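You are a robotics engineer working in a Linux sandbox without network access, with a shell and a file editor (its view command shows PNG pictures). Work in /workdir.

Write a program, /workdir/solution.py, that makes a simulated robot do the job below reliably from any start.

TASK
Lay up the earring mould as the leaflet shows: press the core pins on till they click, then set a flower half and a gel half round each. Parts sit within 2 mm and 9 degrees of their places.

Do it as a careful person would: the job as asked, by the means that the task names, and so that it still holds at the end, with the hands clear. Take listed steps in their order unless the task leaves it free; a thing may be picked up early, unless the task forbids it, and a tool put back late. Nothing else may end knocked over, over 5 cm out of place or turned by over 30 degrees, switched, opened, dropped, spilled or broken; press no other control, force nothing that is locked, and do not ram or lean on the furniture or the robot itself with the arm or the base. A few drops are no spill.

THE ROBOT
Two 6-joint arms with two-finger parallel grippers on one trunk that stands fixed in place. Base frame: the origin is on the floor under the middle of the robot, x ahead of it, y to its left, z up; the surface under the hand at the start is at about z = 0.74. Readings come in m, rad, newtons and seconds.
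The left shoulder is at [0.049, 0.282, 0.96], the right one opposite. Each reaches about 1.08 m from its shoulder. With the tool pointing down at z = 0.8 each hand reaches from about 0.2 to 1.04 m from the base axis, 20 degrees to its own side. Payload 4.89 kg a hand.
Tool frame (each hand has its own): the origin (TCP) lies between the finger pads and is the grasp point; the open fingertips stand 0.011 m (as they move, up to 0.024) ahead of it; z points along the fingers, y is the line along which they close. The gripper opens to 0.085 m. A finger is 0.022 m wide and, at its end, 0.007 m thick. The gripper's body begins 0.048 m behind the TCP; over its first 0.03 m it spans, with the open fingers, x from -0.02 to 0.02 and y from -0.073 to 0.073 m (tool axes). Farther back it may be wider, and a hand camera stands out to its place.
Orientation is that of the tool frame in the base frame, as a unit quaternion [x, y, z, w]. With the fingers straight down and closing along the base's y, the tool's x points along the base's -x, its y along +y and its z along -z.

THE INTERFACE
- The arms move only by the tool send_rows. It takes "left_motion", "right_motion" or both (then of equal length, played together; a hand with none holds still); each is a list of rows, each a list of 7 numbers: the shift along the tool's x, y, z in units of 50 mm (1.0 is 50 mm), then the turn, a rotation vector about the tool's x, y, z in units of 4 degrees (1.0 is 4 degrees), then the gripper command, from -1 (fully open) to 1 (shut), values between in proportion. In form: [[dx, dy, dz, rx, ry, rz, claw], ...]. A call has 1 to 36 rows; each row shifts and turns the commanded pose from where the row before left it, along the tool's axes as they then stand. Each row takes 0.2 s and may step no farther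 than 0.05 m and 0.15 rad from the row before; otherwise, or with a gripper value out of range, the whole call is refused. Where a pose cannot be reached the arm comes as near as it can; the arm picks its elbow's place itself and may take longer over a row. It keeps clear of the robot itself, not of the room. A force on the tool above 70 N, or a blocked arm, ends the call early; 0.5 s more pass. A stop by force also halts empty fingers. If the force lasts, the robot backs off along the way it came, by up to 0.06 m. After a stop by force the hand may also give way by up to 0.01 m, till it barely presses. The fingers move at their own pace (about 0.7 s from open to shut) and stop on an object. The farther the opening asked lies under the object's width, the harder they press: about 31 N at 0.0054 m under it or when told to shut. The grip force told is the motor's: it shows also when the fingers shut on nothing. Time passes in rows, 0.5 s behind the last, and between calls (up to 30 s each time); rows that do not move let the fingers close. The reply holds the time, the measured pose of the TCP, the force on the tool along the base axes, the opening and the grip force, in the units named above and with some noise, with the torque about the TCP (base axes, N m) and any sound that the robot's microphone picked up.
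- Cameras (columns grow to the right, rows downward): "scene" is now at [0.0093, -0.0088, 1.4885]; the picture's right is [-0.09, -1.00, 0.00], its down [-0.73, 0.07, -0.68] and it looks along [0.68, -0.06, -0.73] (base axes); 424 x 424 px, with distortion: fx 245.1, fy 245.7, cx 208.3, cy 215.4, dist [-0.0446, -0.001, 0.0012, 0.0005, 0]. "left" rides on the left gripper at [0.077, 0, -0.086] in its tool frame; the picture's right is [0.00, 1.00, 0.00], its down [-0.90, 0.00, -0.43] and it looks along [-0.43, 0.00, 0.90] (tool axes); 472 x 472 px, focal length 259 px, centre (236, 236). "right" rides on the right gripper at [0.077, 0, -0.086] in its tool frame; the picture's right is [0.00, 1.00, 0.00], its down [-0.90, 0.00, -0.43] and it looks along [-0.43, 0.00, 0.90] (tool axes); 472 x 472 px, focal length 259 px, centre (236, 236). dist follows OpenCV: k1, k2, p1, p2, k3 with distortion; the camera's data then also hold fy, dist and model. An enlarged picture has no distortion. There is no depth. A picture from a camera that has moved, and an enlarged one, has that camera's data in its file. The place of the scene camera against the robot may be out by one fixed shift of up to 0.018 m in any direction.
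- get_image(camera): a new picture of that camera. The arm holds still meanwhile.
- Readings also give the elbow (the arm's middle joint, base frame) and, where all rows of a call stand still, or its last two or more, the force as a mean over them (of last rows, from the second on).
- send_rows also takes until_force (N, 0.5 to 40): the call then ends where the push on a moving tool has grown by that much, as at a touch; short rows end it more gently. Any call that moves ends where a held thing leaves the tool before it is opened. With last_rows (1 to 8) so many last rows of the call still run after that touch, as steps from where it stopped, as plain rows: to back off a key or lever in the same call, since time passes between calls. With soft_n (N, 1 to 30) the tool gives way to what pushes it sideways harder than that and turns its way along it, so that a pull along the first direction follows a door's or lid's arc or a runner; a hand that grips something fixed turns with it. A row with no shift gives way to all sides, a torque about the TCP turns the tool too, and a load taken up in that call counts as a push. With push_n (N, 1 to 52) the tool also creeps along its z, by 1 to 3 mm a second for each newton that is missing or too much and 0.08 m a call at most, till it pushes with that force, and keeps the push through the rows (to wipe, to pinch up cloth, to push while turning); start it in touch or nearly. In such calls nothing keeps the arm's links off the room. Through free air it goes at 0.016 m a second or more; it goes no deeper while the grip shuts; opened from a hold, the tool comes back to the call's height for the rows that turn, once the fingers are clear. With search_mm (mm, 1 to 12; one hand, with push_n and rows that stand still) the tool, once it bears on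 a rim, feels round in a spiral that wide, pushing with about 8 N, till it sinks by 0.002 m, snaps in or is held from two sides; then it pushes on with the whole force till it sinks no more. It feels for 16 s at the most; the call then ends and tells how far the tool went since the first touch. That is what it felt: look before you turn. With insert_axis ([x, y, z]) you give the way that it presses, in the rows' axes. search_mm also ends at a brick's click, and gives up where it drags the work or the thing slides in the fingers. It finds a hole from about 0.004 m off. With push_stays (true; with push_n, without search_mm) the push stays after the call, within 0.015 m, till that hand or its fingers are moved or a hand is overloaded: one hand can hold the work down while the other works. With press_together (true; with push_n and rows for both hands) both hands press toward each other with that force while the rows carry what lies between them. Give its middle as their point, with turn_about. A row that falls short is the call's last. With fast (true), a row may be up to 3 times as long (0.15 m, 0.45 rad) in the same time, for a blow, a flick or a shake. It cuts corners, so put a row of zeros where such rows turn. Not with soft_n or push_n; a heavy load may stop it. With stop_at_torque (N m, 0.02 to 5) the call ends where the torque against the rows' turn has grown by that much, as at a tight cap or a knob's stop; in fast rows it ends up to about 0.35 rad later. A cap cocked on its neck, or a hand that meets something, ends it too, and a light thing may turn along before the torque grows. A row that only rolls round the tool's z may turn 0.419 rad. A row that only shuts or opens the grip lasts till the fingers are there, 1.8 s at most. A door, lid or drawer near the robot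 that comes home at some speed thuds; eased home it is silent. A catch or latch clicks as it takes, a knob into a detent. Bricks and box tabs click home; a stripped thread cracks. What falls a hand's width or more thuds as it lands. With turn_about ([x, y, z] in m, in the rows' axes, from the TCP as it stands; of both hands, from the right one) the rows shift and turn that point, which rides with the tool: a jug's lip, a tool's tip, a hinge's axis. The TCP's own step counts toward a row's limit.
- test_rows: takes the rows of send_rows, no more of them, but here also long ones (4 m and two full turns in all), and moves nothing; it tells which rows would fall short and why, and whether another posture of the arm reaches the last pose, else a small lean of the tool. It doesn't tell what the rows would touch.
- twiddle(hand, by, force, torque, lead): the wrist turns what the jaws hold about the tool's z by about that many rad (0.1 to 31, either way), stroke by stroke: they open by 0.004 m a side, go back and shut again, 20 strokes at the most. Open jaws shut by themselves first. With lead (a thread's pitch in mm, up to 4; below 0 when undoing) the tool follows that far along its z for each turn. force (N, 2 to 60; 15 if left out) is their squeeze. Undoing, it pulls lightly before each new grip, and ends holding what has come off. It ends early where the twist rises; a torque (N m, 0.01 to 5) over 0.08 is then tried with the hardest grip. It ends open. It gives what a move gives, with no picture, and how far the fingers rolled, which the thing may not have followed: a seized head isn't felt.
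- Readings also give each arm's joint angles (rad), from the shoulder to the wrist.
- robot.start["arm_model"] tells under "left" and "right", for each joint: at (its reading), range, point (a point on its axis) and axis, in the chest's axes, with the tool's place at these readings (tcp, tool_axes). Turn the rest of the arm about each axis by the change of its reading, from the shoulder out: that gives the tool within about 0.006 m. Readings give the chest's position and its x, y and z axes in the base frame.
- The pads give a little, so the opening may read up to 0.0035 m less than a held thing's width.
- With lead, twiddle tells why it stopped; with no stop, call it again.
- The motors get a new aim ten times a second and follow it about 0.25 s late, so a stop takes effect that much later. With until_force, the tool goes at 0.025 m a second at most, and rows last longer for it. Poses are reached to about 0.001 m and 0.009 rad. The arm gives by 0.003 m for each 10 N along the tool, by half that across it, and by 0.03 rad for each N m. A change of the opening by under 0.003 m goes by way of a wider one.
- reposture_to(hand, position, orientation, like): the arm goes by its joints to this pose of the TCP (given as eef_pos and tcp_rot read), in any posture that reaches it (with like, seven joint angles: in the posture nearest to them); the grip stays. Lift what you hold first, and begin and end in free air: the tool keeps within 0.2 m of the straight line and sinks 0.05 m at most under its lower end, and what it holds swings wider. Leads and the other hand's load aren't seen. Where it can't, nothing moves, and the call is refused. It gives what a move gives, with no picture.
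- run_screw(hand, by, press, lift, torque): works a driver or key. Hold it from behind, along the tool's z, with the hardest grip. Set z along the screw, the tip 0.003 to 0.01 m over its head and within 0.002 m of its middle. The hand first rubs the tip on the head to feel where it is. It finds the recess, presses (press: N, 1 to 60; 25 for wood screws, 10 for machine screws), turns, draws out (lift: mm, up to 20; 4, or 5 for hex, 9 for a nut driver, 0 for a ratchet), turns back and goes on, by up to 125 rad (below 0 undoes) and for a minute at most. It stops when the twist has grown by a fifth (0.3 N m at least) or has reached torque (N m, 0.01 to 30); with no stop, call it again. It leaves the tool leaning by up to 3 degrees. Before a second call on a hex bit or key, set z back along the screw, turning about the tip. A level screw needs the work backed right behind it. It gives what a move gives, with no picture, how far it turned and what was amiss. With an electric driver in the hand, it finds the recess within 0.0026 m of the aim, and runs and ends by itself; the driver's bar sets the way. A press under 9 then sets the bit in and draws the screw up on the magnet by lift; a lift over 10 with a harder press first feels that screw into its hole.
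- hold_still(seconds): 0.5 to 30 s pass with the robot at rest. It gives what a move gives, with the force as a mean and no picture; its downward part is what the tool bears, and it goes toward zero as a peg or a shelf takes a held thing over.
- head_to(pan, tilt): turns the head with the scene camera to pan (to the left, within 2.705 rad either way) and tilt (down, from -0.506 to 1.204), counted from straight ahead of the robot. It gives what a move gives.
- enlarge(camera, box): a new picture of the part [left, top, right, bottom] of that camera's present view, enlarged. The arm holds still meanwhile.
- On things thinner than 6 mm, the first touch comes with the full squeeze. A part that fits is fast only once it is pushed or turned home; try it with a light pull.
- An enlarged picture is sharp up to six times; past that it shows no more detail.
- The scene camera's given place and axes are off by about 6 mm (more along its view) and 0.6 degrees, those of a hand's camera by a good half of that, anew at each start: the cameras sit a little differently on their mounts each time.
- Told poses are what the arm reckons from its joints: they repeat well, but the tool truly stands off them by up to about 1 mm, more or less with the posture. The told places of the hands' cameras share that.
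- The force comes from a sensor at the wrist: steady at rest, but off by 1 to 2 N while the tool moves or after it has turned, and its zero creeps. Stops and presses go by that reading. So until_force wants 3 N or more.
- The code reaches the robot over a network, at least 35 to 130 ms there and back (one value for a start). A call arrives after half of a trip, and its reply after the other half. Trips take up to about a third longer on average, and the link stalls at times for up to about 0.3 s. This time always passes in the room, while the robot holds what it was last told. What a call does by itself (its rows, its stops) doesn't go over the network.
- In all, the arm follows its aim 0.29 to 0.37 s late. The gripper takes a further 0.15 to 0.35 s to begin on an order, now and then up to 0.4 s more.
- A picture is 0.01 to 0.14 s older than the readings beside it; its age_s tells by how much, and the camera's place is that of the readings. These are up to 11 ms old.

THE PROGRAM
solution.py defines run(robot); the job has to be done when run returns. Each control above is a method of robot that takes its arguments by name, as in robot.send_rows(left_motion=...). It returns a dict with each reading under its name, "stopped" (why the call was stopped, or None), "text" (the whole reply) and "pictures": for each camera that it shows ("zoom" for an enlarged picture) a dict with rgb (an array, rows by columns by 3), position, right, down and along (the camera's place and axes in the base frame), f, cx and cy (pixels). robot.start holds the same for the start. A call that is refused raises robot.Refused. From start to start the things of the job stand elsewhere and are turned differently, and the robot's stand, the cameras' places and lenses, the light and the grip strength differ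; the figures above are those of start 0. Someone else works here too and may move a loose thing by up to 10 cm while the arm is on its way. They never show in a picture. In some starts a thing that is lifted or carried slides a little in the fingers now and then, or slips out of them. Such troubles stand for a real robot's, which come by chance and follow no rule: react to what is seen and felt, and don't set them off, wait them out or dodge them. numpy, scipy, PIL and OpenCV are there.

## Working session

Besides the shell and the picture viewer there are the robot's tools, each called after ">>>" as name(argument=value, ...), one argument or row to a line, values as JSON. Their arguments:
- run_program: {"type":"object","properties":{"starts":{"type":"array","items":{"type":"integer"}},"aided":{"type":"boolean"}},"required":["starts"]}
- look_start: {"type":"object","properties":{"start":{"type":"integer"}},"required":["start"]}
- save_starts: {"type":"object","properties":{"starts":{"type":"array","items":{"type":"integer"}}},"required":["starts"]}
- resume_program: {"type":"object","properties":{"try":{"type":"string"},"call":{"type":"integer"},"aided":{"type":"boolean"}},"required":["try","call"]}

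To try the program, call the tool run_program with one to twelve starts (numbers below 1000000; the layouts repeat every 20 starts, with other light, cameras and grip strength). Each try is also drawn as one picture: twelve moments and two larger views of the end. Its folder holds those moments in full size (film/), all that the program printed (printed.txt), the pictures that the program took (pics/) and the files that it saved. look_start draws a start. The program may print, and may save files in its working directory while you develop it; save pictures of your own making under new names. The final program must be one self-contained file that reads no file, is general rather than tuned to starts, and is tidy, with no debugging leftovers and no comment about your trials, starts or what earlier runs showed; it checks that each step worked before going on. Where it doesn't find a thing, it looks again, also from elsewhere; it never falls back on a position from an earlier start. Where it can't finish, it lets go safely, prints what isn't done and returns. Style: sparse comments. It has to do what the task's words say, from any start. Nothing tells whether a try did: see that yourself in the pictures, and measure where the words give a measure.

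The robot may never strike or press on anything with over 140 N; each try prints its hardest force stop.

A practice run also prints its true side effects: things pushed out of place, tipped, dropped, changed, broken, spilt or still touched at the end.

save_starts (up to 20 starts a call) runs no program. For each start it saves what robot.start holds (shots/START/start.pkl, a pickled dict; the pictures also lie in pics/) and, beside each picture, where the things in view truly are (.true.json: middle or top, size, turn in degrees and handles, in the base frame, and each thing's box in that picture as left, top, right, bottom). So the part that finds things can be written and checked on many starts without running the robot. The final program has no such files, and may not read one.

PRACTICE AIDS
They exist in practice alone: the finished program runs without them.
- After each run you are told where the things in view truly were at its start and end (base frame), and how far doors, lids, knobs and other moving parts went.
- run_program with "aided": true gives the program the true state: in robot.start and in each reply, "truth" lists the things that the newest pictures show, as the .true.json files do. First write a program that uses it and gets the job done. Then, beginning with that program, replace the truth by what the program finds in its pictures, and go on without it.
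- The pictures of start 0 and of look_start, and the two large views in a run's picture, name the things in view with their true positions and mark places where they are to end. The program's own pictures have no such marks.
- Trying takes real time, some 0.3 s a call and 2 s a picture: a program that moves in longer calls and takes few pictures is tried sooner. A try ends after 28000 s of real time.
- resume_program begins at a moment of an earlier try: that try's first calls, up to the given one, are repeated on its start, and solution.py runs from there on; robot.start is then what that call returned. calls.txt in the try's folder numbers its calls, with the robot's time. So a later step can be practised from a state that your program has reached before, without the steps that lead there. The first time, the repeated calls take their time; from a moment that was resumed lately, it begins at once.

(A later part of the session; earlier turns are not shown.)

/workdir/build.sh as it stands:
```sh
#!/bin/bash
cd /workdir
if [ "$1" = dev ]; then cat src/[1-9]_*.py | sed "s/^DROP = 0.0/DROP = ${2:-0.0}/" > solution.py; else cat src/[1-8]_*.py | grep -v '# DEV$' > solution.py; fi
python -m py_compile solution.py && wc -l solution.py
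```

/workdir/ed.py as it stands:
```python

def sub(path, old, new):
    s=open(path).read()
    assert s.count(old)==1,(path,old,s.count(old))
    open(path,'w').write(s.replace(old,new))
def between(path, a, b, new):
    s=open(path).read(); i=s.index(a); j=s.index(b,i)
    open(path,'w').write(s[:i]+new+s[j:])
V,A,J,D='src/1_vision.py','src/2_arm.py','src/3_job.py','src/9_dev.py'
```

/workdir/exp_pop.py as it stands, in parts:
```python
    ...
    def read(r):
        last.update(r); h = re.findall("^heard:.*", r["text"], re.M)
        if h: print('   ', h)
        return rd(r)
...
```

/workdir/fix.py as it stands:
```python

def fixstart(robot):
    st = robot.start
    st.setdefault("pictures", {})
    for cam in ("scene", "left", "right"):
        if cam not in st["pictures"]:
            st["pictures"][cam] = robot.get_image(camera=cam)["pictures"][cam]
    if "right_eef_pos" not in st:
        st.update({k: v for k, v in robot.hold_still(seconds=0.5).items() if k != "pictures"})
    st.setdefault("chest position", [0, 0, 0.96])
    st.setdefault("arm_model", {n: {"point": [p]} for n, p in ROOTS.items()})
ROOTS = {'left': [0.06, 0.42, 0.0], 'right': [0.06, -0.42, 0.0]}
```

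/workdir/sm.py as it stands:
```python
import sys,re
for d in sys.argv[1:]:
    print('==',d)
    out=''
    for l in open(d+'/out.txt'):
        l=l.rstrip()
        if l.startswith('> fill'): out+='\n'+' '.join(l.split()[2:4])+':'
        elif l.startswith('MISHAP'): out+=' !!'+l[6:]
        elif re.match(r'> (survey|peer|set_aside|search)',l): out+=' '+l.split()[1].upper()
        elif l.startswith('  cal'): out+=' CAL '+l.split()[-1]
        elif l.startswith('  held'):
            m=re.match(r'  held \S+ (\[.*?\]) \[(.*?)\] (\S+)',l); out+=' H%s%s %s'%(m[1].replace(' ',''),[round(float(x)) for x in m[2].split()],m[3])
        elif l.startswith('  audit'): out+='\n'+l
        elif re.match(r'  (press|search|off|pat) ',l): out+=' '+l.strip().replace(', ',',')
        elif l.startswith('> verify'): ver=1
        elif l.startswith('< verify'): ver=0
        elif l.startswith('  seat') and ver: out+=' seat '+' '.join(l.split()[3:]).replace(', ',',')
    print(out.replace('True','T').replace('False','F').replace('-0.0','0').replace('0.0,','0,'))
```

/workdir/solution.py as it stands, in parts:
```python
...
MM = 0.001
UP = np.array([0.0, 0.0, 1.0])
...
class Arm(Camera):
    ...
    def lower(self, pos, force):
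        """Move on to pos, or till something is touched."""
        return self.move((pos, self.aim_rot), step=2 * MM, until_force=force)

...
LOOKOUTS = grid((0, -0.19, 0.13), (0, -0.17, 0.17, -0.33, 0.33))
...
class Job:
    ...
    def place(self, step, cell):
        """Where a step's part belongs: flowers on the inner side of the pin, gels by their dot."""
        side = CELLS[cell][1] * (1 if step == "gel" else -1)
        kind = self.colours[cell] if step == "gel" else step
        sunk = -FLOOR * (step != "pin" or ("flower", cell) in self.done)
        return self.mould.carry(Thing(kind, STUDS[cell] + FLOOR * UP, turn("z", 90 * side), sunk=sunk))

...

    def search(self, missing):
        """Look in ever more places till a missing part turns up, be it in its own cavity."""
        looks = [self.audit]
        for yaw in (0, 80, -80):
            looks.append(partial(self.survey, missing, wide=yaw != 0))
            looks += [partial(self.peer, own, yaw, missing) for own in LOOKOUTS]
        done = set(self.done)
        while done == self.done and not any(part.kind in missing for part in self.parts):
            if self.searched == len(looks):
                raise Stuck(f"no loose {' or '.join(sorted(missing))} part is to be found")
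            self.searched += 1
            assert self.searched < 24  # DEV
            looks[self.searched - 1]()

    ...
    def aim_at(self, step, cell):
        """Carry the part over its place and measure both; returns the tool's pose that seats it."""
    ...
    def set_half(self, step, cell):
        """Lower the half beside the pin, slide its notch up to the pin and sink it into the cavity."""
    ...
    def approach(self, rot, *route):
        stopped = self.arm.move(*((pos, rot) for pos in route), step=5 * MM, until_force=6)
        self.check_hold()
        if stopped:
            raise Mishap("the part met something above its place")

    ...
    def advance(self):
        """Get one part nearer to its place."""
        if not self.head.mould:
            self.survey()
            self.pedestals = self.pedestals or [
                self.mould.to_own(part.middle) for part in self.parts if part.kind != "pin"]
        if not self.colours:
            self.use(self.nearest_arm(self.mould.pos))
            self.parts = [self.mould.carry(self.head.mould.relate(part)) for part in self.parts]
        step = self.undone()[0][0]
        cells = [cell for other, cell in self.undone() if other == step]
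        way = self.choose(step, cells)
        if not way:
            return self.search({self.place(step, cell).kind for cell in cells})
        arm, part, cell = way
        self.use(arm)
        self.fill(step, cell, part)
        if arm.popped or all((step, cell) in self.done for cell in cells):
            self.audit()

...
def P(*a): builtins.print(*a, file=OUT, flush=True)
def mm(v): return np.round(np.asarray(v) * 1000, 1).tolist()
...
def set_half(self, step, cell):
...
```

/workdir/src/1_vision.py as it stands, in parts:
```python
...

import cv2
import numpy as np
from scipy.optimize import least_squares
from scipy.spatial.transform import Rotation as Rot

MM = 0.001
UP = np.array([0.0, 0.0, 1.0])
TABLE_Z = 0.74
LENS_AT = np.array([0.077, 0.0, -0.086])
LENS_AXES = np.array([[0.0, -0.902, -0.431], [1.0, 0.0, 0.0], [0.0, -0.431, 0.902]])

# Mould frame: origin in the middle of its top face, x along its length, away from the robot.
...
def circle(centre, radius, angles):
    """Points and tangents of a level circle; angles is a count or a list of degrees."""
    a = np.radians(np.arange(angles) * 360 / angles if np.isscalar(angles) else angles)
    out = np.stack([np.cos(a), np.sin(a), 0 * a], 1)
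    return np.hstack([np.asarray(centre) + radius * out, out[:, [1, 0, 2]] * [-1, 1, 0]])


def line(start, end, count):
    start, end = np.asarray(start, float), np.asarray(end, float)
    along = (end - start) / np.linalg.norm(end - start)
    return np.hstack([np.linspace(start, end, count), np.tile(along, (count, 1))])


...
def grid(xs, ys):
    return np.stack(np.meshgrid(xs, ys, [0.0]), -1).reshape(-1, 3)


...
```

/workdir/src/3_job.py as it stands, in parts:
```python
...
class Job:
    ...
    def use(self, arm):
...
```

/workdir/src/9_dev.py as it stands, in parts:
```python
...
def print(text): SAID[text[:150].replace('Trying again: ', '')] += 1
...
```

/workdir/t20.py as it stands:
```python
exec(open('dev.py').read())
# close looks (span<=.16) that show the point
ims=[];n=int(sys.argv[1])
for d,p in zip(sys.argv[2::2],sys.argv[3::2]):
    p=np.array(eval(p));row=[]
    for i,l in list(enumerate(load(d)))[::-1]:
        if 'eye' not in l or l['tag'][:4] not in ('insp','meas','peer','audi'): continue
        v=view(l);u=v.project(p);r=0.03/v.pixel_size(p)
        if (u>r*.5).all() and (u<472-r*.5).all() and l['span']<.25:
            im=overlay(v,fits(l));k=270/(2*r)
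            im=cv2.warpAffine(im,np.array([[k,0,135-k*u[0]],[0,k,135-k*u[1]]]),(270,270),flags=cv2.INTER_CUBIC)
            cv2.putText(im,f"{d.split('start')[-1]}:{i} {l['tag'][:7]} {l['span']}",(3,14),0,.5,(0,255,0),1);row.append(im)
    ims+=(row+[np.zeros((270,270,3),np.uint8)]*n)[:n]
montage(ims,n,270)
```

>>> run_program(
  starts=[0,1,2,3,4,6,8,9],
  aided=true,
)

```text
start 0: the program ran to its end; ended at 749 s after 530 calls; force stops 0; side effects: none; picture: runs/029_start0/film.png
truly, at the start (base frame, m): flower half middle [0.495, 0.08, 0.763], turned -90.0 degrees; beige gel half middle [0.563, -0.272, 0.763], turned -90.0 degrees; flower half middle [0.495, 0.01, 0.763], turned -90.0 degrees; beige gel half middle [0.563, -0.342, 0.763], turned -90.0 degrees; flower half middle [0.563, 0.08, 0.763], turned -90.0 degrees; pink gel half middle [0.631, -0.272, 0.763], turned -90.0 degrees; flower half middle [0.563, 0.01, 0.763], turned -90.0 degrees; pink gel half middle [0.631, -0.342, 0.763], turned -90.0 degrees; flower half middle [0.631, 0.08, 0.763], turned -90.0 degrees; green gel half middle [0.495, -0.272, 0.763], turned -90.0 degrees; flower half middle [0.631, 0.01, 0.763], turned -90.0 degrees; green gel half middle [0.495, -0.342, 0.763], turned -90.0 degrees; core pin middle [0.695, -0.08, 0.763], turned 115.0 degrees; core pin middle [0.678, -0.2, 0.763], turned -50.0 degrees; core pin middle [0.6, -0.04, 0.763], turned 101.0 degrees; core pin middle [0.434, -0.165, 0.751], turned -41.0 degrees
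truly, at the end (base frame, m): flower half middle [0.509, -0.107, 0.762], turned -90.0 degrees; beige gel half middle [0.509, -0.089, 0.762], turned -90.0 degrees; flower half middle [0.509, -0.144, 0.762], turned 86.0 degrees; beige gel half middle [0.508, -0.161, 0.762], turned 88.0 degrees; flower half middle [0.561, -0.107, 0.762], turned -91.0 degrees; pink gel half middle [0.561, -0.089, 0.762], turned -93.0 degrees; flower half middle [0.561, -0.143, 0.762], turned 90.0 degrees; pink gel half middle [0.561, -0.161, 0.762], turned 90.0 degrees; flower half middle [0.613, -0.107, 0.762], turned -90.0 degrees; green gel half middle [0.613, -0.089, 0.762], turned -89.0 degrees; flower half middle [0.613, -0.144, 0.762], turned 88.0 degrees; green gel half middle [0.613, -0.161, 0.762], turned 89.0 degrees; core pin middle [0.613, -0.097, 0.771], turned 116.0 degrees; core pin middle [0.613, -0.154, 0.771], turned -51.0 degrees; core pin middle [0.561, -0.097, 0.771], turned 103.0 degrees; core pin middle [0.509, -0.154, 0.771], turned -41.0 degrees
{'The mould is laid up.': 1}

start 1: the program ran to its end; ended at 781 s after 547 calls; force stops 0; side effects: none; picture: runs/029_start1/film.png
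truly, at the start (base frame, m): flower half middle [0.645, 0.13, 0.763], turned -90.0 degrees; beige gel half middle [0.713, -0.222, 0.763], turned -90.0 degrees; flower half middle [0.645, 0.06, 0.763], turned -90.0 degrees; beige gel half middle [0.713, -0.292, 0.763], turned -90.0 degrees; flower half middle [0.713, 0.13, 0.763], turned -90.0 degrees; pink gel half middle [0.781, -0.222, 0.763], turned -90.0 degrees; flower half middle [0.713, 0.06, 0.763], turned -90.0 degrees; pink gel half middle [0.781, -0.292, 0.763], turned -90.0 degrees; flower half middle [0.781, 0.13, 0.763], turned -90.0 degrees; green gel half middle [0.645, -0.222, 0.763], turned -90.0 degrees; flower half middle [0.781, 0.06, 0.763], turned -90.0 degrees; green gel half middle [0.645, -0.292, 0.763], turned -90.0 degrees; core pin middle [0.864, 0.049, 0.763], turned -80.0 degrees; core pin middle [0.605, -0.406, 0.763], turned -59.0 degrees; core pin middle [0.874, 0.164, 0.763], turned 124.0 degrees; core pin middle [0.587, 0.076, 0.751], turned 75.0 degrees
truly, at the end (base frame, m): flower half middle [0.658, -0.056, 0.762], turned -90.0 degrees; beige gel half middle [0.658, -0.039, 0.762], turned -90.0 degrees; flower half middle [0.762, -0.093, 0.762], turned 90.0 degrees; beige gel half middle [0.658, -0.111, 0.762], turned 91.0 degrees; flower half middle [0.71, -0.057, 0.762], turned -92.0 degrees; pink gel half middle [0.71, -0.039, 0.762], turned -91.0 degrees; flower half middle [0.658, -0.093, 0.762], turned 91.0 degrees; pink gel half middle [0.71, -0.111, 0.762], turned 91.0 degrees; flower half middle [0.762, -0.057, 0.762], turned -90.0 degrees; green gel half middle [0.762, -0.039, 0.762], turned -90.0 degrees; flower half middle [0.709, -0.093, 0.762], turned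 91.0 degrees; green gel half middle [0.762, -0.112, 0.762], turned 89.0 degrees; core pin middle [0.762, -0.047, 0.771], turned -78.0 degrees; core pin middle [0.658, -0.103, 0.771], turned -56.0 degrees; core pin middle [0.71, -0.047, 0.771], turned 122.0 degrees; core pin middle [0.762, -0.104, 0.771], turned -57.0 degrees
{'The mould is laid up.': 1}

start 2: the program ran to its end; ended at 753 s after 548 calls; force stops 0; side effects: none; picture: runs/029_start2/film.png
truly, at the start (base frame, m): flower half middle [0.545, 0.03, 0.763], turned -90.0 degrees; beige gel half middle [0.613, -0.322, 0.763], turned -90.0 degrees; flower half middle [0.545, -0.04, 0.763], turned -90.0 degrees; beige gel half middle [0.613, -0.392, 0.763], turned -90.0 degrees; flower half middle [0.613, 0.03, 0.763], turned -90.0 degrees; pink gel half middle [0.681, -0.322, 0.763], turned -90.0 degrees; flower half middle [0.613, -0.04, 0.763], turned -90.0 degrees; pink gel half middle [0.681, -0.392, 0.763], turned -90.0 degrees; flower half middle [0.681, 0.03, 0.763], turned -90.0 degrees; green gel half middle [0.545, -0.322, 0.763], turned -90.0 degrees; flower half middle [0.681, -0.04, 0.763], turned -90.0 degrees; green gel half middle [0.545, -0.392, 0.763], turned -90.0 degrees; core pin middle [0.7, 0.213, 0.751], turned -67.0 degrees; core pin middle [0.734, -0.39, 0.763], turned -137.0 degrees; core pin middle [0.652, 0.191, 0.751], turned -91.0 degrees; core pin middle [0.515, -0.469, 0.763], turned 15.0 degrees
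truly, at the end (base frame, m): flower half middle [0.558, -0.157, 0.762], turned -92.0 degrees; beige gel half middle [0.559, -0.139, 0.762], turned -94.0 degrees; flower half middle [0.559, -0.194, 0.762], turned 88.0 degrees; beige gel half middle [0.558, -0.212, 0.762], turned 89.0 degrees; flower half middle [0.611, -0.157, 0.762], turned -88.0 degrees; pink gel half middle [0.61, -0.139, 0.762], turned -87.0 degrees; flower half middle [0.611, -0.194, 0.762], turned 89.0 degrees; pink gel half middle [0.611, -0.212, 0.762], turned 89.0 degrees; flower half middle [0.662, -0.157, 0.762], turned -90.0 degrees; green gel half middle [0.663, -0.139, 0.762], turned -89.0 degrees; flower half middle [0.664, -0.194, 0.762], turned 86.0 degrees; green gel half middle [0.662, -0.212, 0.762], turned 86.0 degrees; core pin middle [0.663, -0.147, 0.771], turned -158.0 degrees; core pin middle [0.663, -0.204, 0.771], turned -137.0 degrees; core pin middle [0.611, -0.147, 0.771], turned 179.0 degrees; core pin middle [0.611, -0.204, 0.771], turned 14.0 degrees
{'The mould is laid up.': 1}

start 3: the program ran to its end; ended at 781 s after 590 calls; force stops 0; side effects: none; picture: runs/029_start3/film.png
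truly, at the start (base frame, m): flower half middle [0.545, 0.08, 0.763], turned -90.0 degrees; beige gel half middle [0.613, -0.272, 0.763], turned -90.0 degrees; flower half middle [0.545, 0.01, 0.763], turned -90.0 degrees; beige gel half middle [0.613, -0.342, 0.763], turned -90.0 degrees; flower half middle [0.613, 0.08, 0.763], turned -90.0 degrees; pink gel half middle [0.681, -0.272, 0.763], turned -90.0 degrees; flower half middle [0.613, 0.01, 0.763], turned -90.0 degrees; pink gel half middle [0.681, -0.342, 0.763], turned -90.0 degrees; flower half middle [0.681, 0.08, 0.763], turned -90.0 degrees; green gel half middle [0.545, -0.272, 0.763], turned -90.0 degrees; flower half middle [0.681, 0.01, 0.763], turned -90.0 degrees; green gel half middle [0.545, -0.342, 0.763], turned -90.0 degrees; core pin middle [0.486, 0.113, 0.751], turned 147.0 degrees; core pin middle [0.769, -0.254, 0.763], turned -153.0 degrees; core pin middle [0.761, -0.127, 0.763], turned -72.0 degrees; core pin middle [0.519, -0.315, 0.763], turned 137.0 degrees
truly, at the end (base frame, m): flower half middle [0.559, -0.106, 0.762], turned -88.0 degrees; beige gel half middle [0.559, -0.088, 0.762], turned -89.0 degrees; flower half middle [0.559, -0.143, 0.762], turned 90.0 degrees; beige gel half middle [0.559, -0.16, 0.762], turned 90.0 degrees; flower half middle [0.611, -0.106, 0.762], turned -90.0 degrees; pink gel half middle [0.611, -0.088, 0.762], turned -89.0 degrees; flower half middle [0.611, -0.142, 0.762], turned 89.0 degrees; pink gel half middle [0.61, -0.16, 0.762], turned 90.0 degrees; flower half middle [0.662, -0.106, 0.762], turned -90.0 degrees; green gel half middle [0.662, -0.088, 0.762], turned -89.0 degrees; flower half middle [0.663, -0.142, 0.762],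 turned 89.0 degrees; green gel half middle [0.662, -0.16, 0.762], turned 90.0 degrees; core pin middle [0.559, -0.096, 0.771], turned 147.0 degrees; core pin middle [0.663, -0.153, 0.771], turned -153.0 degrees; core pin middle [0.663, -0.096, 0.771], turned -75.0 degrees; core pin middle [0.559, -0.153, 0.771], turned 139.0 degrees
{'The mould is laid up.': 1}

start 4: the program ran to its end; ended at 772 s after 597 calls; force stops 0; side effects: none; picture: runs/029_start4/film.png
truly, at the start (base frame, m): flower half middle [0.495, 0.03, 0.763], turned -90.0 degrees; beige gel half middle [0.563, -0.322, 0.763], turned -90.0 degrees; flower half middle [0.495, -0.04, 0.763], turned -90.0 degrees; beige gel half middle [0.563, -0.392, 0.763], turned -90.0 degrees; flower half middle [0.563, 0.03, 0.763], turned -90.0 degrees; pink gel half middle [0.631, -0.322, 0.763], turned -90.0 degrees; flower half middle [0.563, -0.04, 0.763], turned -90.0 degrees; pink gel half middle [0.631, -0.392, 0.763], turned -90.0 degrees; flower half middle [0.631, 0.03, 0.763], turned -90.0 degrees; green gel half middle [0.495, -0.322, 0.763], turned -90.0 degrees; flower half middle [0.631, -0.04, 0.763], turned -90.0 degrees; green gel half middle [0.495, -0.392, 0.763], turned -90.0 degrees; core pin middle [0.712, 0.106, 0.763], turned -176.0 degrees; core pin middle [0.681, -0.35, 0.763], turned 144.0 degrees; core pin middle [0.669, 0.017, 0.763], turned -92.0 degrees; core pin middle [0.455, -0.39, 0.763], turned -132.0 degrees
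truly, at the end (base frame, m): flower half middle [0.508, -0.157, 0.762], turned -92.0 degrees; beige gel half middle [0.509, -0.139, 0.762], turned -92.0 degrees; flower half middle [0.509, -0.193, 0.762], turned 91.0 degrees; beige gel half middle [0.509, -0.211, 0.762], turned 90.0 degrees; flower half middle [0.561, -0.157, 0.762], turned -91.0 degrees; pink gel half middle [0.561, -0.139, 0.762], turned -91.0 degrees; flower half middle [0.562, -0.194, 0.762], turned 86.0 degrees; pink gel half middle [0.56, -0.212, 0.762], turned 85.0 degrees; flower half middle [0.613, -0.157, 0.762], turned -91.0 degrees; green gel half middle [0.613, -0.139, 0.762], turned -91.0 degrees; flower half middle [0.613, -0.194, 0.762], turned 89.0 degrees; green gel half middle [0.613, -0.211, 0.762], turned 89.0 degrees; core pin middle [0.613, -0.147, 0.771], turned -171.0 degrees; core pin middle [0.613, -0.204, 0.771], turned 144.0 degrees; core pin middle [0.561, -0.147, 0.771], turned -93.0 degrees; core pin middle [0.561, -0.204, 0.771], turned -130.0 degrees
{'the pin part slipped out of the fingers.': 1, 'the flower part slipped out of the fingers.': 1, 'The mould is laid up.': 1}

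start 6: the program ran to its end; ended at 806 s after 599 calls; force stops 0; side effects: none; picture: runs/029_start6/film.png
truly, at the start (base frame, m): flower half middle [0.545, 0.08, 0.763], turned -90.0 degrees; beige gel half middle [0.613, -0.272, 0.763], turned -90.0 degrees; flower half middle [0.545, 0.01, 0.763], turned -90.0 degrees; beige gel half middle [0.613, -0.342, 0.763], turned -90.0 degrees; flower half middle [0.613, 0.08, 0.763], turned -90.0 degrees; pink gel half middle [0.681, -0.272, 0.763], turned -90.0 degrees; flower half middle [0.613, 0.01, 0.763], turned -90.0 degrees; pink gel half middle [0.681, -0.342, 0.763], turned -90.0 degrees; flower half middle [0.681, 0.08, 0.763], turned -90.0 degrees; green gel half middle [0.545, -0.272, 0.763], turned -90.0 degrees; flower half middle [0.681, 0.01, 0.763], turned -90.0 degrees; green gel half middle [0.545, -0.342, 0.763], turned -90.0 degrees; core pin middle [0.506, 0.192, 0.763], turned -122.0 degrees; core pin middle [0.496, -0.134, 0.763], turned -59.0 degrees; core pin middle [0.744, 0.243, 0.751], turned 22.0 degrees; core pin middle [0.489, -0.189, 0.751], turned -49.0 degrees
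truly, at the end (base frame, m): flower half middle [0.558, -0.106, 0.762], turned -92.0 degrees; beige gel half middle [0.559, -0.088, 0.762], turned -93.0 degrees; flower half middle [0.559, -0.143, 0.762], turned 90.0 degrees; beige gel half middle [0.559, -0.161, 0.762], turned 90.0 degrees; flower half middle [0.663, -0.143, 0.762], turned 88.0 degrees; pink gel half middle [0.611, -0.089, 0.762], turned -90.0 degrees; flower half middle [0.611, -0.143, 0.762], turned 90.0 degrees; pink gel half middle [0.611, -0.161, 0.762], turned 89.0 degrees; flower half middle [0.663, -0.106, 0.762], turned -89.0 degrees; green gel half middle [0.663, -0.088, 0.762], turned -89.0 degrees; flower half middle [0.61, -0.107, 0.762], turned -91.0 degrees; green gel half middle [0.662, -0.161, 0.762], turned 89.0 degrees; core pin middle [0.559, -0.096, 0.771], turned -123.0 degrees; core pin middle [0.611, -0.153, 0.771], turned -59.0 degrees; core pin middle [0.663, -0.096, 0.771], turned -53.0 degrees; core pin middle [0.559, -0.153, 0.771], turned -49.0 degrees
{'the pink part slipped out of the fingers.': 1, 'The mould is laid up.': 1}

start 8: the program ran to its end; ended at 691 s after 519 calls; force stops 0; side effects: none; picture: runs/029_start8/film.png
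truly, at the start (base frame, m): beige gel half middle [0.563, -0.322, 0.763], turned -90.0 degrees; beige gel half middle [0.563, -0.392, 0.763], turned -90.0 degrees; pink gel half middle [0.631, -0.322, 0.763], turned -90.0 degrees; pink gel half middle [0.631, -0.392, 0.763], turned -90.0 degrees; core pin middle [0.729, 0.078, 0.763], turned 129.0 degrees; core pin middle [0.615, -0.365, 0.763], turned -102.0 degrees; green t-shirt middle [0.609, 0.341, 0.775], its own corners (two of the hem, then the upper outer ends) [[0.529, 0.346, 0.742], [0.606, 0.364, 0.742], [0.627, 0.241, 0.741], [0.549, 0.413, 0.743]], the middle of its top edge [0.702, 0.288, 0.742], 18% lying open; earring leaflet middle [0.874, -0.175, 0.885], turned -90.0 degrees; earring board middle [0.71, -0.175, 0.75], turned -90.0 degrees; earring mould middle [0.56, -0.175, 0.758], turned -90.0 degrees; cream middle [0.537, 0.53, 0.757], turned -90.0 degrees; tray middle [0.655, 0.583, 0.751], turned -90.0 degrees; glove pack middle [0.537, 0.63, 0.751], turned -86.0 degrees; linen cloth middle [0.54, -0.629, 0.756], its own corners [[0.61, -0.727, 0.741], [0.561, -0.642, 0.741], [0.483, -0.55, 0.741], [0.423, -0.629, 0.741]], 26% lying open; folded green t-shirt middle [0.35, 0.557, 0.771], turned -89.0 degrees
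truly, at the end (base frame, m): flower half middle [0.508, -0.157, 0.762], turned -91.0 degrees; beige gel half middle [0.508, -0.139, 0.762], turned -92.0 degrees; flower half middle [0.507, -0.193, 0.762], turned 91.0 degrees; beige gel half middle [0.508, -0.211, 0.762], turned 91.0 degrees; flower half middle [0.56, -0.157, 0.762], turned -89.0 degrees; pink gel half middle [0.559, -0.139, 0.762], turned -89.0 degrees; flower half middle [0.559, -0.193, 0.762], turned 90.0 degrees; pink gel half middle [0.56, -0.212, 0.762], turned 90.0 degrees; flower half middle [0.611, -0.157, 0.762], turned -91.0 degrees; green gel half middle [0.611, -0.139, 0.762], turned -90.0 degrees; flower half middle [0.612, -0.193, 0.762], turned 89.0 degrees; green gel half middle [0.611, -0.211, 0.762], turned 89.0 degrees; core pin middle [0.612, -0.147, 0.771], turned 128.0 degrees; core pin middle [0.612, -0.204, 0.771], turned -119.0 degrees; core pin middle [0.508, -0.147, 0.771], turned -160.0 degrees; core pin middle [0.56, -0.204, 0.771], turned 173.0 degrees
{'The mould is laid up.': 1}

start 9: the program ran to its end; ended at 822 s after 653 calls; force stops 0; side effects: none; picture: runs/029_start9/film.png
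truly, at the start (base frame, m): flower half middle [0.495, 0.03, 0.763], turned -90.0 degrees; beige gel half middle [0.563, -0.322, 0.763], turned -90.0 degrees; flower half middle [0.495, -0.04, 0.763], turned -90.0 degrees; beige gel half middle [0.563, -0.392, 0.763], turned -90.0 degrees; flower half middle [0.563, 0.03, 0.763], turned -90.0 degrees; pink gel half middle [0.631, -0.322, 0.763], turned -90.0 degrees; pink gel half middle [0.631, -0.392, 0.763], turned -90.0 degrees; flower half middle [0.631, 0.03, 0.763], turned -90.0 degrees; green gel half middle [0.495, -0.322, 0.763], turned -90.0 degrees; flower half middle [0.631, -0.04, 0.763], turned -90.0 degrees; core pin middle [0.635, -0.075, 0.763], turned 13.0 degrees; core pin middle [0.678, -0.008, 0.763], turned -56.0 degrees; core pin middle [0.614, -0.273, 0.763], turned 78.0 degrees; core pin middle [0.659, 0.099, 0.763], turned 124.0 degrees; core pin middle [0.726, -0.428, 0.763], turned -102.0 degrees; green t-shirt middle [0.609, 0.341, 0.775], its own corners (two of the hem, then the upper outer ends) [[0.529, 0.346, 0.742], [0.606, 0.365, 0.742], [0.626, 0.242, 0.741], [0.549, 0.413, 0.743]], the middle of its top edge [0.702, 0.289, 0.742], 18% lying open
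truly, at the end (base frame, m): flower half middle [0.509, -0.156, 0.762], turned -91.0 degrees; beige gel half middle [0.509, -0.138, 0.762], turned -90.0 degrees; flower half middle [0.613, -0.156, 0.762], turned -90.0 degrees; beige gel half middle [0.509, -0.211, 0.762], turned 90.0 degrees; flower half middle [0.561, -0.156, 0.762], turned -89.0 degrees; pink gel half middle [0.561, -0.139, 0.762], turned -91.0 degrees; flower half middle [0.561, -0.193, 0.762], turned 91.0 degrees; pink gel half middle [0.561, -0.211, 0.762], turned 91.0 degrees; flower half middle [0.509, -0.193, 0.762], turned 89.0 degrees; green gel half middle [0.613, -0.138, 0.762], turned -90.0 degrees; flower half middle [0.613, -0.193, 0.762], turned 89.0 degrees; green gel half middle [0.613, -0.21, 0.762], turned 89.0 degrees; core pin middle [0.509, -0.146, 0.771], turned 13.0 degrees; core pin middle [0.509, -0.203, 0.771], turned 139.0 degrees; core pin middle [0.561, -0.146, 0.771], turned -56.0 degrees; core pin middle [0.561, -0.203, 0.771], turned 77.0 degrees
{'The mould is laid up.': 1}
```

```bash
cd /workdir && cat > t21.py <<'EOF'
import glob,sys,re
import numpy as np
rows=[]
for f in sorted(glob.glob(sys.argv[1]+'/out.txt')):
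    L=open(f).read().split('\n')
    print(f[5:-8],'pops',sum('heard: pop' in l for l in L),'snaps',sum('heard: snap' in l for l in L), 'both', sum('pop' in l and 'snap' in l for l in L),end='; ')
    for i,l in enumerate(L):
        if l.startswith('EXP'):
            t=l.split(); pat=next(float(x.split()[1]) for x in L[i:] if x.startswith('  pat'))
            rows.append([t[1]=='gel']+list(map(float,t[3:]))+[pat])
R=np.array(rows); print()
# gel d e h a1(3) p1 a2(3) p2 pat
import matplotlib; matplotlib.use('Agg'); import matplotlib.pyplot as plt
fig,ax=plt.subplots(1,2,figsize=(12,5))
for a,h in zip(ax,(5.5,9)):
    for r in R[R[:,3]==h]:
        a.plot(r[8],r[9],'os'[int(r[0])],c='r' if r[7] else 'orange' if r[11] else 'g'); a.text(r[8],r[9],' %.1f'%r[10],size=7)
    a.set_title(f'h={h}'); a.grid(); a.set_xlabel('stand-off')
plt.savefig('m.png',dpi=90); print('max pat',R[:,-1].max())
EOF
python t21.py 'runs/029*' 2>&1 | tail -3
```

```text
    import matplotlib; matplotlib.use('Agg'); import matplotlib.pyplot as plt
    ^^^^^^^^^^^^^^^^^
ModuleNotFoundError: No module named 'matplotlib'
```

```bash
cd /workdir && python - <<'EOF'
s=open('t21.py').read()
s=s[:s.index('import matplotlib')]+'''import cv2
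im=np.full((480,1240,3),255,np.uint8)
for k,h in enumerate(sorted(set(R[:,3]))):
    U=lambda d,e:(int(620*k+200+d*120),int(240-e*110))
    for d in range(-1,4): cv2.line(im,U(d,-2),U(d,2),(200,200,200)); cv2.putText(im,str(d),U(d,-2.1),0,.5,(0,0,0))
    for e in (-1,0,1): cv2.line(im,U(-1.5,e),U(3,e),(200,200,200))
    cv2.putText(im,f'h={h}',U(-1.5,2),0,.6,(0,0,0))
    for r in R[R[:,3]==h]:
        cv2.circle(im,U(r[8],r[9]),6,(0,0,255) if r[7] else (0,160,255) if r[11] else (0,160,0),-1 if r[0] else 2); cv2.putText(im,'  %.1f'%r[10],U(r[8],r[9]),0,.35,(0,0,0))
cv2.imwrite('m.png',im); print('max pat',R[:,-1].max())
'''
open('t21.py','w').write(s)
EOF
python t21.py 'runs/029*'
```

```text
029_start0 pops 1 snaps 7 both 0; 029_start1 pops 1 snaps 7 both 0; 029_start2 pops 1 snaps 7 both 0; 029_start3 pops 3 snaps 9 both 0; 029_start4 pops 2 snaps 8 both 0; 029_start6 pops 2 snaps 8 both 0; 029_start8 pops 1 snaps 7 both 0; 029_start9 pops 4 snaps 10 both 0; 
max pat 0.9
```

View /workdir/m.png

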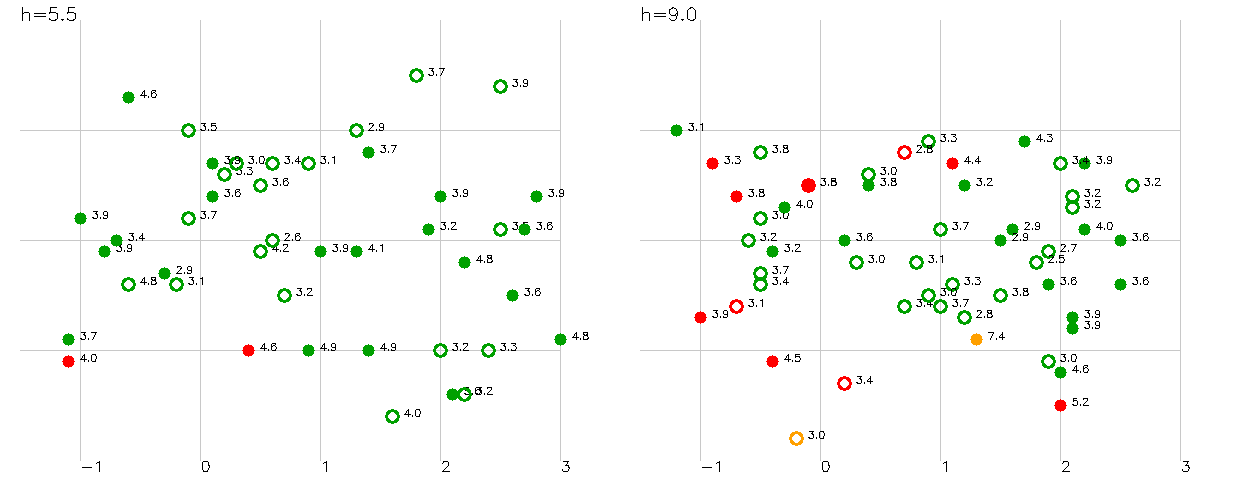

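```bash
cd /workdir && cat > e2.py <<'EOF'
exec(open('ed.py').read())
between(J,'    def set_half(self','    def approach(','''    def set_half(self, step, cell):
        """Lower the half beside the pin and stop just short of it, since a nudge unclicks a pin."""
        arm = self.arm
        pos, rot = self.aim_at(step, cell)
        beside, goal = (pos + gap * MM * self.place(step, cell).rot[:, 0] for gap in (4.5, 1.8))
        self.approach(rot, np.r_[beside[:2], arm.aim[2]], beside + 7.5 * MM * UP, goal + 5.5 * MM * UP)
        for _ in range(2):
            if arm.pos[2] > pos[2] + 4 * MM:
                arm.lower(goal - MM * UP, force=3.5)
        P('  off', mm(arm.pos - goal))  # DEV

''')
EOF
python e2.py; ./build.sh dev; cat fix.py >> solution.py; cat >> solution.py <<'EOF'
_run = run
def run(robot): fixstart(robot); _run(robot)
EOF
```

```text
1429 solution.py
```

>>> resume_program(
  try="025_start37",
  call=399,
  aided=true,
)

```text
start 37: the program ran to its end; ended at 1223 s after 393 calls; force stops 0; side effects: none; picture: runs/030_start37/film.png
truly, at the start (base frame, m): flower half middle [0.645, 0.03, 0.763], turned -90.0 degrees; beige gel half middle [0.713, -0.322, 0.763], turned -90.0 degrees; flower half middle [0.645, -0.04, 0.763], turned -90.0 degrees; beige gel half middle [0.713, -0.392, 0.763], turned -90.0 degrees; flower half middle [0.713, 0.03, 0.763], turned -90.0 degrees; pink gel half middle [0.781, -0.322, 0.763], turned -90.0 degrees; flower half middle [0.713, -0.04, 0.763], turned -90.0 degrees; pink gel half middle [0.781, -0.392, 0.763], turned -90.0 degrees; flower half middle [0.781, 0.03, 0.763], turned -90.0 degrees; green gel half middle [0.645, -0.322, 0.763], turned -90.0 degrees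; flower half middle [0.781, -0.04, 0.763], turned -90.0 degrees; green gel half middle [0.645, -0.392, 0.763], turned -90.0 degrees; core pin middle [0.729, 0.094, 0.763], turned -45.0 degrees; core pin middle [0.806, -0.432, 0.763], turned -89.0 degrees; core pin middle [0.834, -0.085, 0.763], turned -83.0 degrees; core pin middle [0.778, -0.557, 0.751], turned -135.0 degrees
truly, at the end (base frame, m): flower half middle [0.658, -0.156, 0.762], turned -91.0 degrees; beige gel half middle [0.659, -0.138, 0.762], turned -91.0 degrees; flower half middle [0.763, -0.156, 0.762], turned -90.0 degrees; pink gel half middle [0.709, -0.211, 0.767], turned -179.0 degrees; flower half middle [0.763, -0.192, 0.762], turned 91.0 degrees; green gel half middle [0.763, -0.21, 0.762], turned 90.0 degrees; core pin middle [0.763, -0.203, 0.771], turned -45.0 degrees; core pin middle [0.659, -0.146, 0.771], turned 54.0 degrees; core pin middle [0.711, -0.203, 0.771], turned 100.0 degrees; earring mould middle [0.711, -0.174, 0.758], turned -90.0 degrees; folded green t-shirt middle [0.499, 0.557, 0.771], turned -89.0 degrees; folded green t-shirt middle [0.508, 0.562, 0.75], turned -91.0 degrees; cream middle [0.687, 0.53, 0.757], turned -90.0 degrees; earring board middle [0.86, -0.175, 0.75], turned -90.0 degrees; linen cloth middle [0.69, -0.628, 0.756], its own corners [[0.761, -0.727, 0.741], [0.711, -0.642, 0.741], [0.633, -0.55, 0.741], [0.573, -0.629, 0.741]], 26% lying open; glove pack middle [0.687, 0.63, 0.751], turned -86.0 degrees
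(step, cell).kind for cell in cells})
           ~~~~~~~~~~~^^^^^^^^^^^^^^^^^^^^^^^^^^^^^^^^^^^^^^^^^^^^^^^^^
  File "solution.py", line 1393, in wrapped
    res = fn(*a, **k)
  File "solution.py", line 855, in search
    assert self.searched < 24  # DEV
           ^^^^^^^^^^^^^^^^^^
AssertionError

{'the part met something above its place.': 1}
```

```bash
cd /workdir && python sm.py runs/030_start37 | cut -c1-260 | tail -14; grep -n 'pink@\[7[01]' runs/030_start37/out.txt | cut -c1-160 | head;  python t20.py 5 runs/030_start37 .711,-.211,.767
```

```text
 SURVEY CAL 0.3
pin 4: pat -0.4 seat [0,0.1] 0 0.72 T
pin 3: pat -0.3 seat [0,-0.1] 0 0.67 T
pin 2: pat -0.1 seat [0,0.1] 0 0.64 T
pin 1: pat 0.0 seat [0.1,0] 0 0.65 T
pin 0: pat -0.2 seat [0,0.2] 0 0.75 T
pin 5: pat -0.1 seat [-0.1,-0.1] 0 0.59 T
  audit [('flower', 0), ('flower', 1), ('flower', 2), ('flower', 3), ('flower', 4), ('flower', 5), ('gel', 5)] pat 0.4 seat [-0.1,0.7] 1.0 0.81 T pat 0.3 seat [0.3,-0.4] 0.0 0.85 T pat 0.5 seat [0,0.7] 0.2 0.81 T pat 0.3 seat [0.1,-0.2] 1.5 0.86 T pat 0.3 seat
gel 1: H[0.5,0.1,0][0, 0, 0] 0.91 off [0,-0.3,3.4] pat 0.4 seat [-0.2,0.2] 0.5 0.88 T
gel 0: H[0.2,0.1,0][0, 0, 1] 0.93 off [-0.1,-0.1,3.1] pat 0.4 seat [0.1,-0.1] 0.9 0.91 T
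gel 4: H[0.2,0.1,0][0, 0, 0] 0.9 off [0.5,-0.3,3.3] pat 0.3 seat [0.2,0.2] 1.6 0.96 T
gel 3: H[0.5,0.1,0.0][0, 0, -1] 0.91 !! the part met something above its place SET_ASIDE
gel 2: H[0,0.4,0.0][0, 0, 0] 0.92 off [0.7,0.3,3.7] pat 0.4 seat [0.1,-0.1] 0.2 0.94 T SEARCH
  audit [('gel', 2)] pat 0.3 seat [0.1,-0.1] 0.1 0.94 T SURVEY PEER PEER PEER PEER PEER PEER PEER PEER PEER PEER PEER PEER PEER CAL -1.1 PEER PEER SURVEY PEER PEER PEER PEER PEER
418:< fit_held pink@[711.1, -210.4, 790.6] h-89.9 t0.1 m0.91
450:< fit_held pink@[710.7, -138.5, 791.0] h90.1 t0.4 m0.92
```

View /workdir/m.png

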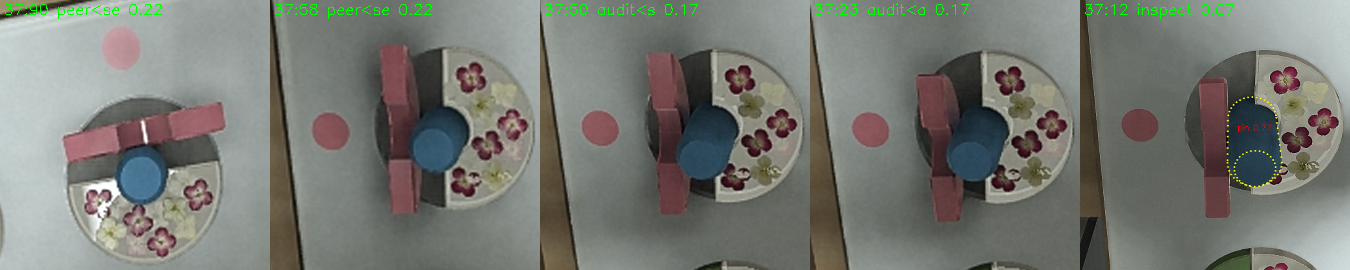

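```bash
cd /workdir && cat > e3.py <<'EOF'
exec(open('ed.py').read())
between(J,'    def search(self','        done = set(self.done)','''    def search(self, places):
        """Look in ever more spots till the part for one of these places turns up, be it in its cavity."""
        missing, looks = {place.kind for place in places}, [self.audit]
        for yaw in (0, 80, -80):
            looks.append(partial(self.survey, missing, wide=yaw != 0))
            looks.append(partial(self.enlist, [replace(place, sunk=0) for place in places]))
            looks += [partial(self.peer, own, yaw, missing) for own in LOOKOUTS]
''')
sub(J,'self.search({self.place(step, cell).kind for cell in cells})','self.search([self.place(step, cell) for cell in cells])')
EOF
python e3.py; cat > resume.sh <<'EOF'
#!/bin/bash
cd /workdir; ./build.sh dev $1; cat fix.py >> solution.py; printf '_run = run\ndef run(robot): fixstart(robot); _run(robot)\n' >> solution.py
EOF
chmod +x resume.sh; ./resume.sh
```

```text
1430 solution.py
```

>>> resume_program(
  try="025_start37",
  call=399,
  aided=true,
)

```text
start 37: the program ran to its end; ended at 1163 s after 361 calls; force stops 0; side effects: none; picture: runs/031_start37/film.png
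truly, at the start (base frame, m): flower half middle [0.645, 0.03, 0.763], turned -90.0 degrees; beige gel half middle [0.713, -0.322, 0.763], turned -90.0 degrees; flower half middle [0.645, -0.04, 0.763], turned -90.0 degrees; beige gel half middle [0.713, -0.392, 0.763], turned -90.0 degrees; flower half middle [0.713, 0.03, 0.763], turned -90.0 degrees; pink gel half middle [0.781, -0.322, 0.763], turned -90.0 degrees; flower half middle [0.713, -0.04, 0.763], turned -90.0 degrees; pink gel half middle [0.781, -0.392, 0.763], turned -90.0 degrees; flower half middle [0.781, 0.03, 0.763], turned -90.0 degrees; green gel half middle [0.645, -0.322, 0.763], turned -90.0 degrees; flower half middle [0.781, -0.04, 0.763], turned -90.0 degrees; green gel half middle [0.645, -0.392, 0.763], turned -90.0 degrees; core pin middle [0.729, 0.094, 0.763], turned -45.0 degrees; core pin middle [0.806, -0.432, 0.763], turned -89.0 degrees; core pin middle [0.834, -0.085, 0.763], turned -83.0 degrees; core pin middle [0.778, -0.557, 0.751], turned -135.0 degrees
truly, at the end (base frame, m): flower half middle [0.659, -0.156, 0.762], turned -90.0 degrees; beige gel half middle [0.659, -0.138, 0.762], turned -90.0 degrees; flower half middle [0.711, -0.156, 0.762], turned -89.0 degrees; beige gel half middle [0.658, -0.21, 0.762], turned 89.0 degrees; flower half middle [0.763, -0.156, 0.762], turned -90.0 degrees; pink gel half middle [0.711, -0.138, 0.762], turned -90.0 degrees; flower half middle [0.659, -0.192, 0.762], turned 90.0 degrees; pink gel half middle [0.711, -0.21, 0.762], turned 89.0 degrees; flower half middle [0.763, -0.192, 0.762], turned 91.0 degrees; green gel half middle [0.763, -0.138, 0.762], turned -90.0 degrees; flower half middle [0.711, -0.192, 0.762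], turned 89.0 degrees; green gel half middle [0.763, -0.21, 0.762], turned 90.0 degrees; core pin middle [0.711, -0.146, 0.771], turned -45.0 degrees; core pin middle [0.659, -0.203, 0.771], turned -88.0 degrees; core pin middle [0.763, -0.146, 0.771], turned -83.0 degrees; core pin middle [0.763, -0.203, 0.771], turned -45.0 degrees
{'the part met something above its place.': 1, 'The mould is laid up.': 1}
```

```bash
cd /workdir && ./build.sh && awk 'length>112{print FILENAME":"FNR": "length}' solution.py; python - <<'EOF'
import ast,re,collections
src=open('/workdir/solution.py').read()
t=ast.parse(src)
names=collections.Counter(re.findall(r'[A-Za-z_]\w*',src))
defs=[n.name for n in ast.walk(t) if isinstance(n,(ast.FunctionDef,ast.ClassDef))]+[n.id for n in ast.walk(t) if isinstance(n,ast.Name) and isinstance(n.ctx,ast.Store)]+[n.attr for n in ast.walk(t) if isinstance(n,ast.Attribute) and isinstance(n.ctx,ast.Store)]+[a.asname or a.name for n in ast.walk(t) if isinstance(n,(ast.Import,ast.ImportFrom)) for a in n.names]
print('once:',sorted({d for d in defs if names[d]<2}))
for f in ast.walk(t):
    if isinstance(f,ast.FunctionDef):
        st={n.id for n in ast.walk(f) if isinstance(n,ast.Name) and isinstance(n.ctx,ast.Store)}|{a.arg for a in f.args.args}
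        ld={n.id for n in ast.walk(f) if isinstance(n,ast.Name) and isinstance(n.ctx,ast.Load)}
        if st-ld-{'_'}: print(f.name,st-ld-{'_'})
EOF
grep -n '#' solution.py | cut -c1-130; ./build.sh dev 0.3
```

```text
1332 solution.py
solution.py:532: 115
solution.py:539: 113
once: ['run']
19:# Mould frame: origin in the middle of its top face, x along its length, away from the robot.
24:# Part frames: origin where the pin's axis meets the underside, z up, a half's x towards its arc.
29:# A flower half shows crimson blossoms from above and pale ones from below: x, y in mm, and turn.
101:# ---------------------------------------------------------------- edge models
197:# ---------------------------------------------------------------- pictures
297:# ---------------------------------------------------------------- fitting
456:        # An overturned one has too little colour to stand out, so its edges are tried all over.
548:# ---------------------------------------------------------------- cameras and arms
653:            # The commanded pose is not told: reckon it, and let the readings draw it along.
700:# ---------------------------------------------------------------- the job
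707:# Stands for looking at the mould: side, lead of the camera, shift towards the shoulder, height.
710:# The board, the stops and the mould in the mould's frame: front, back, half width, top.
796:    # ------------------------------------------------------------ finding things
876:        # Pictures leave open how far the camera is behind the fingertips; a touch settles it.
882:        # Glare bleaches the dots, so each is read where its colour is strongest.
970:    # ------------------------------------------------------------ taking and putting down
1015:            # The fingers must stop short of any seated pin between them, or they would wrench it off.
1144:    # ------------------------------------------------------------ laying up
1430 solution.py
```

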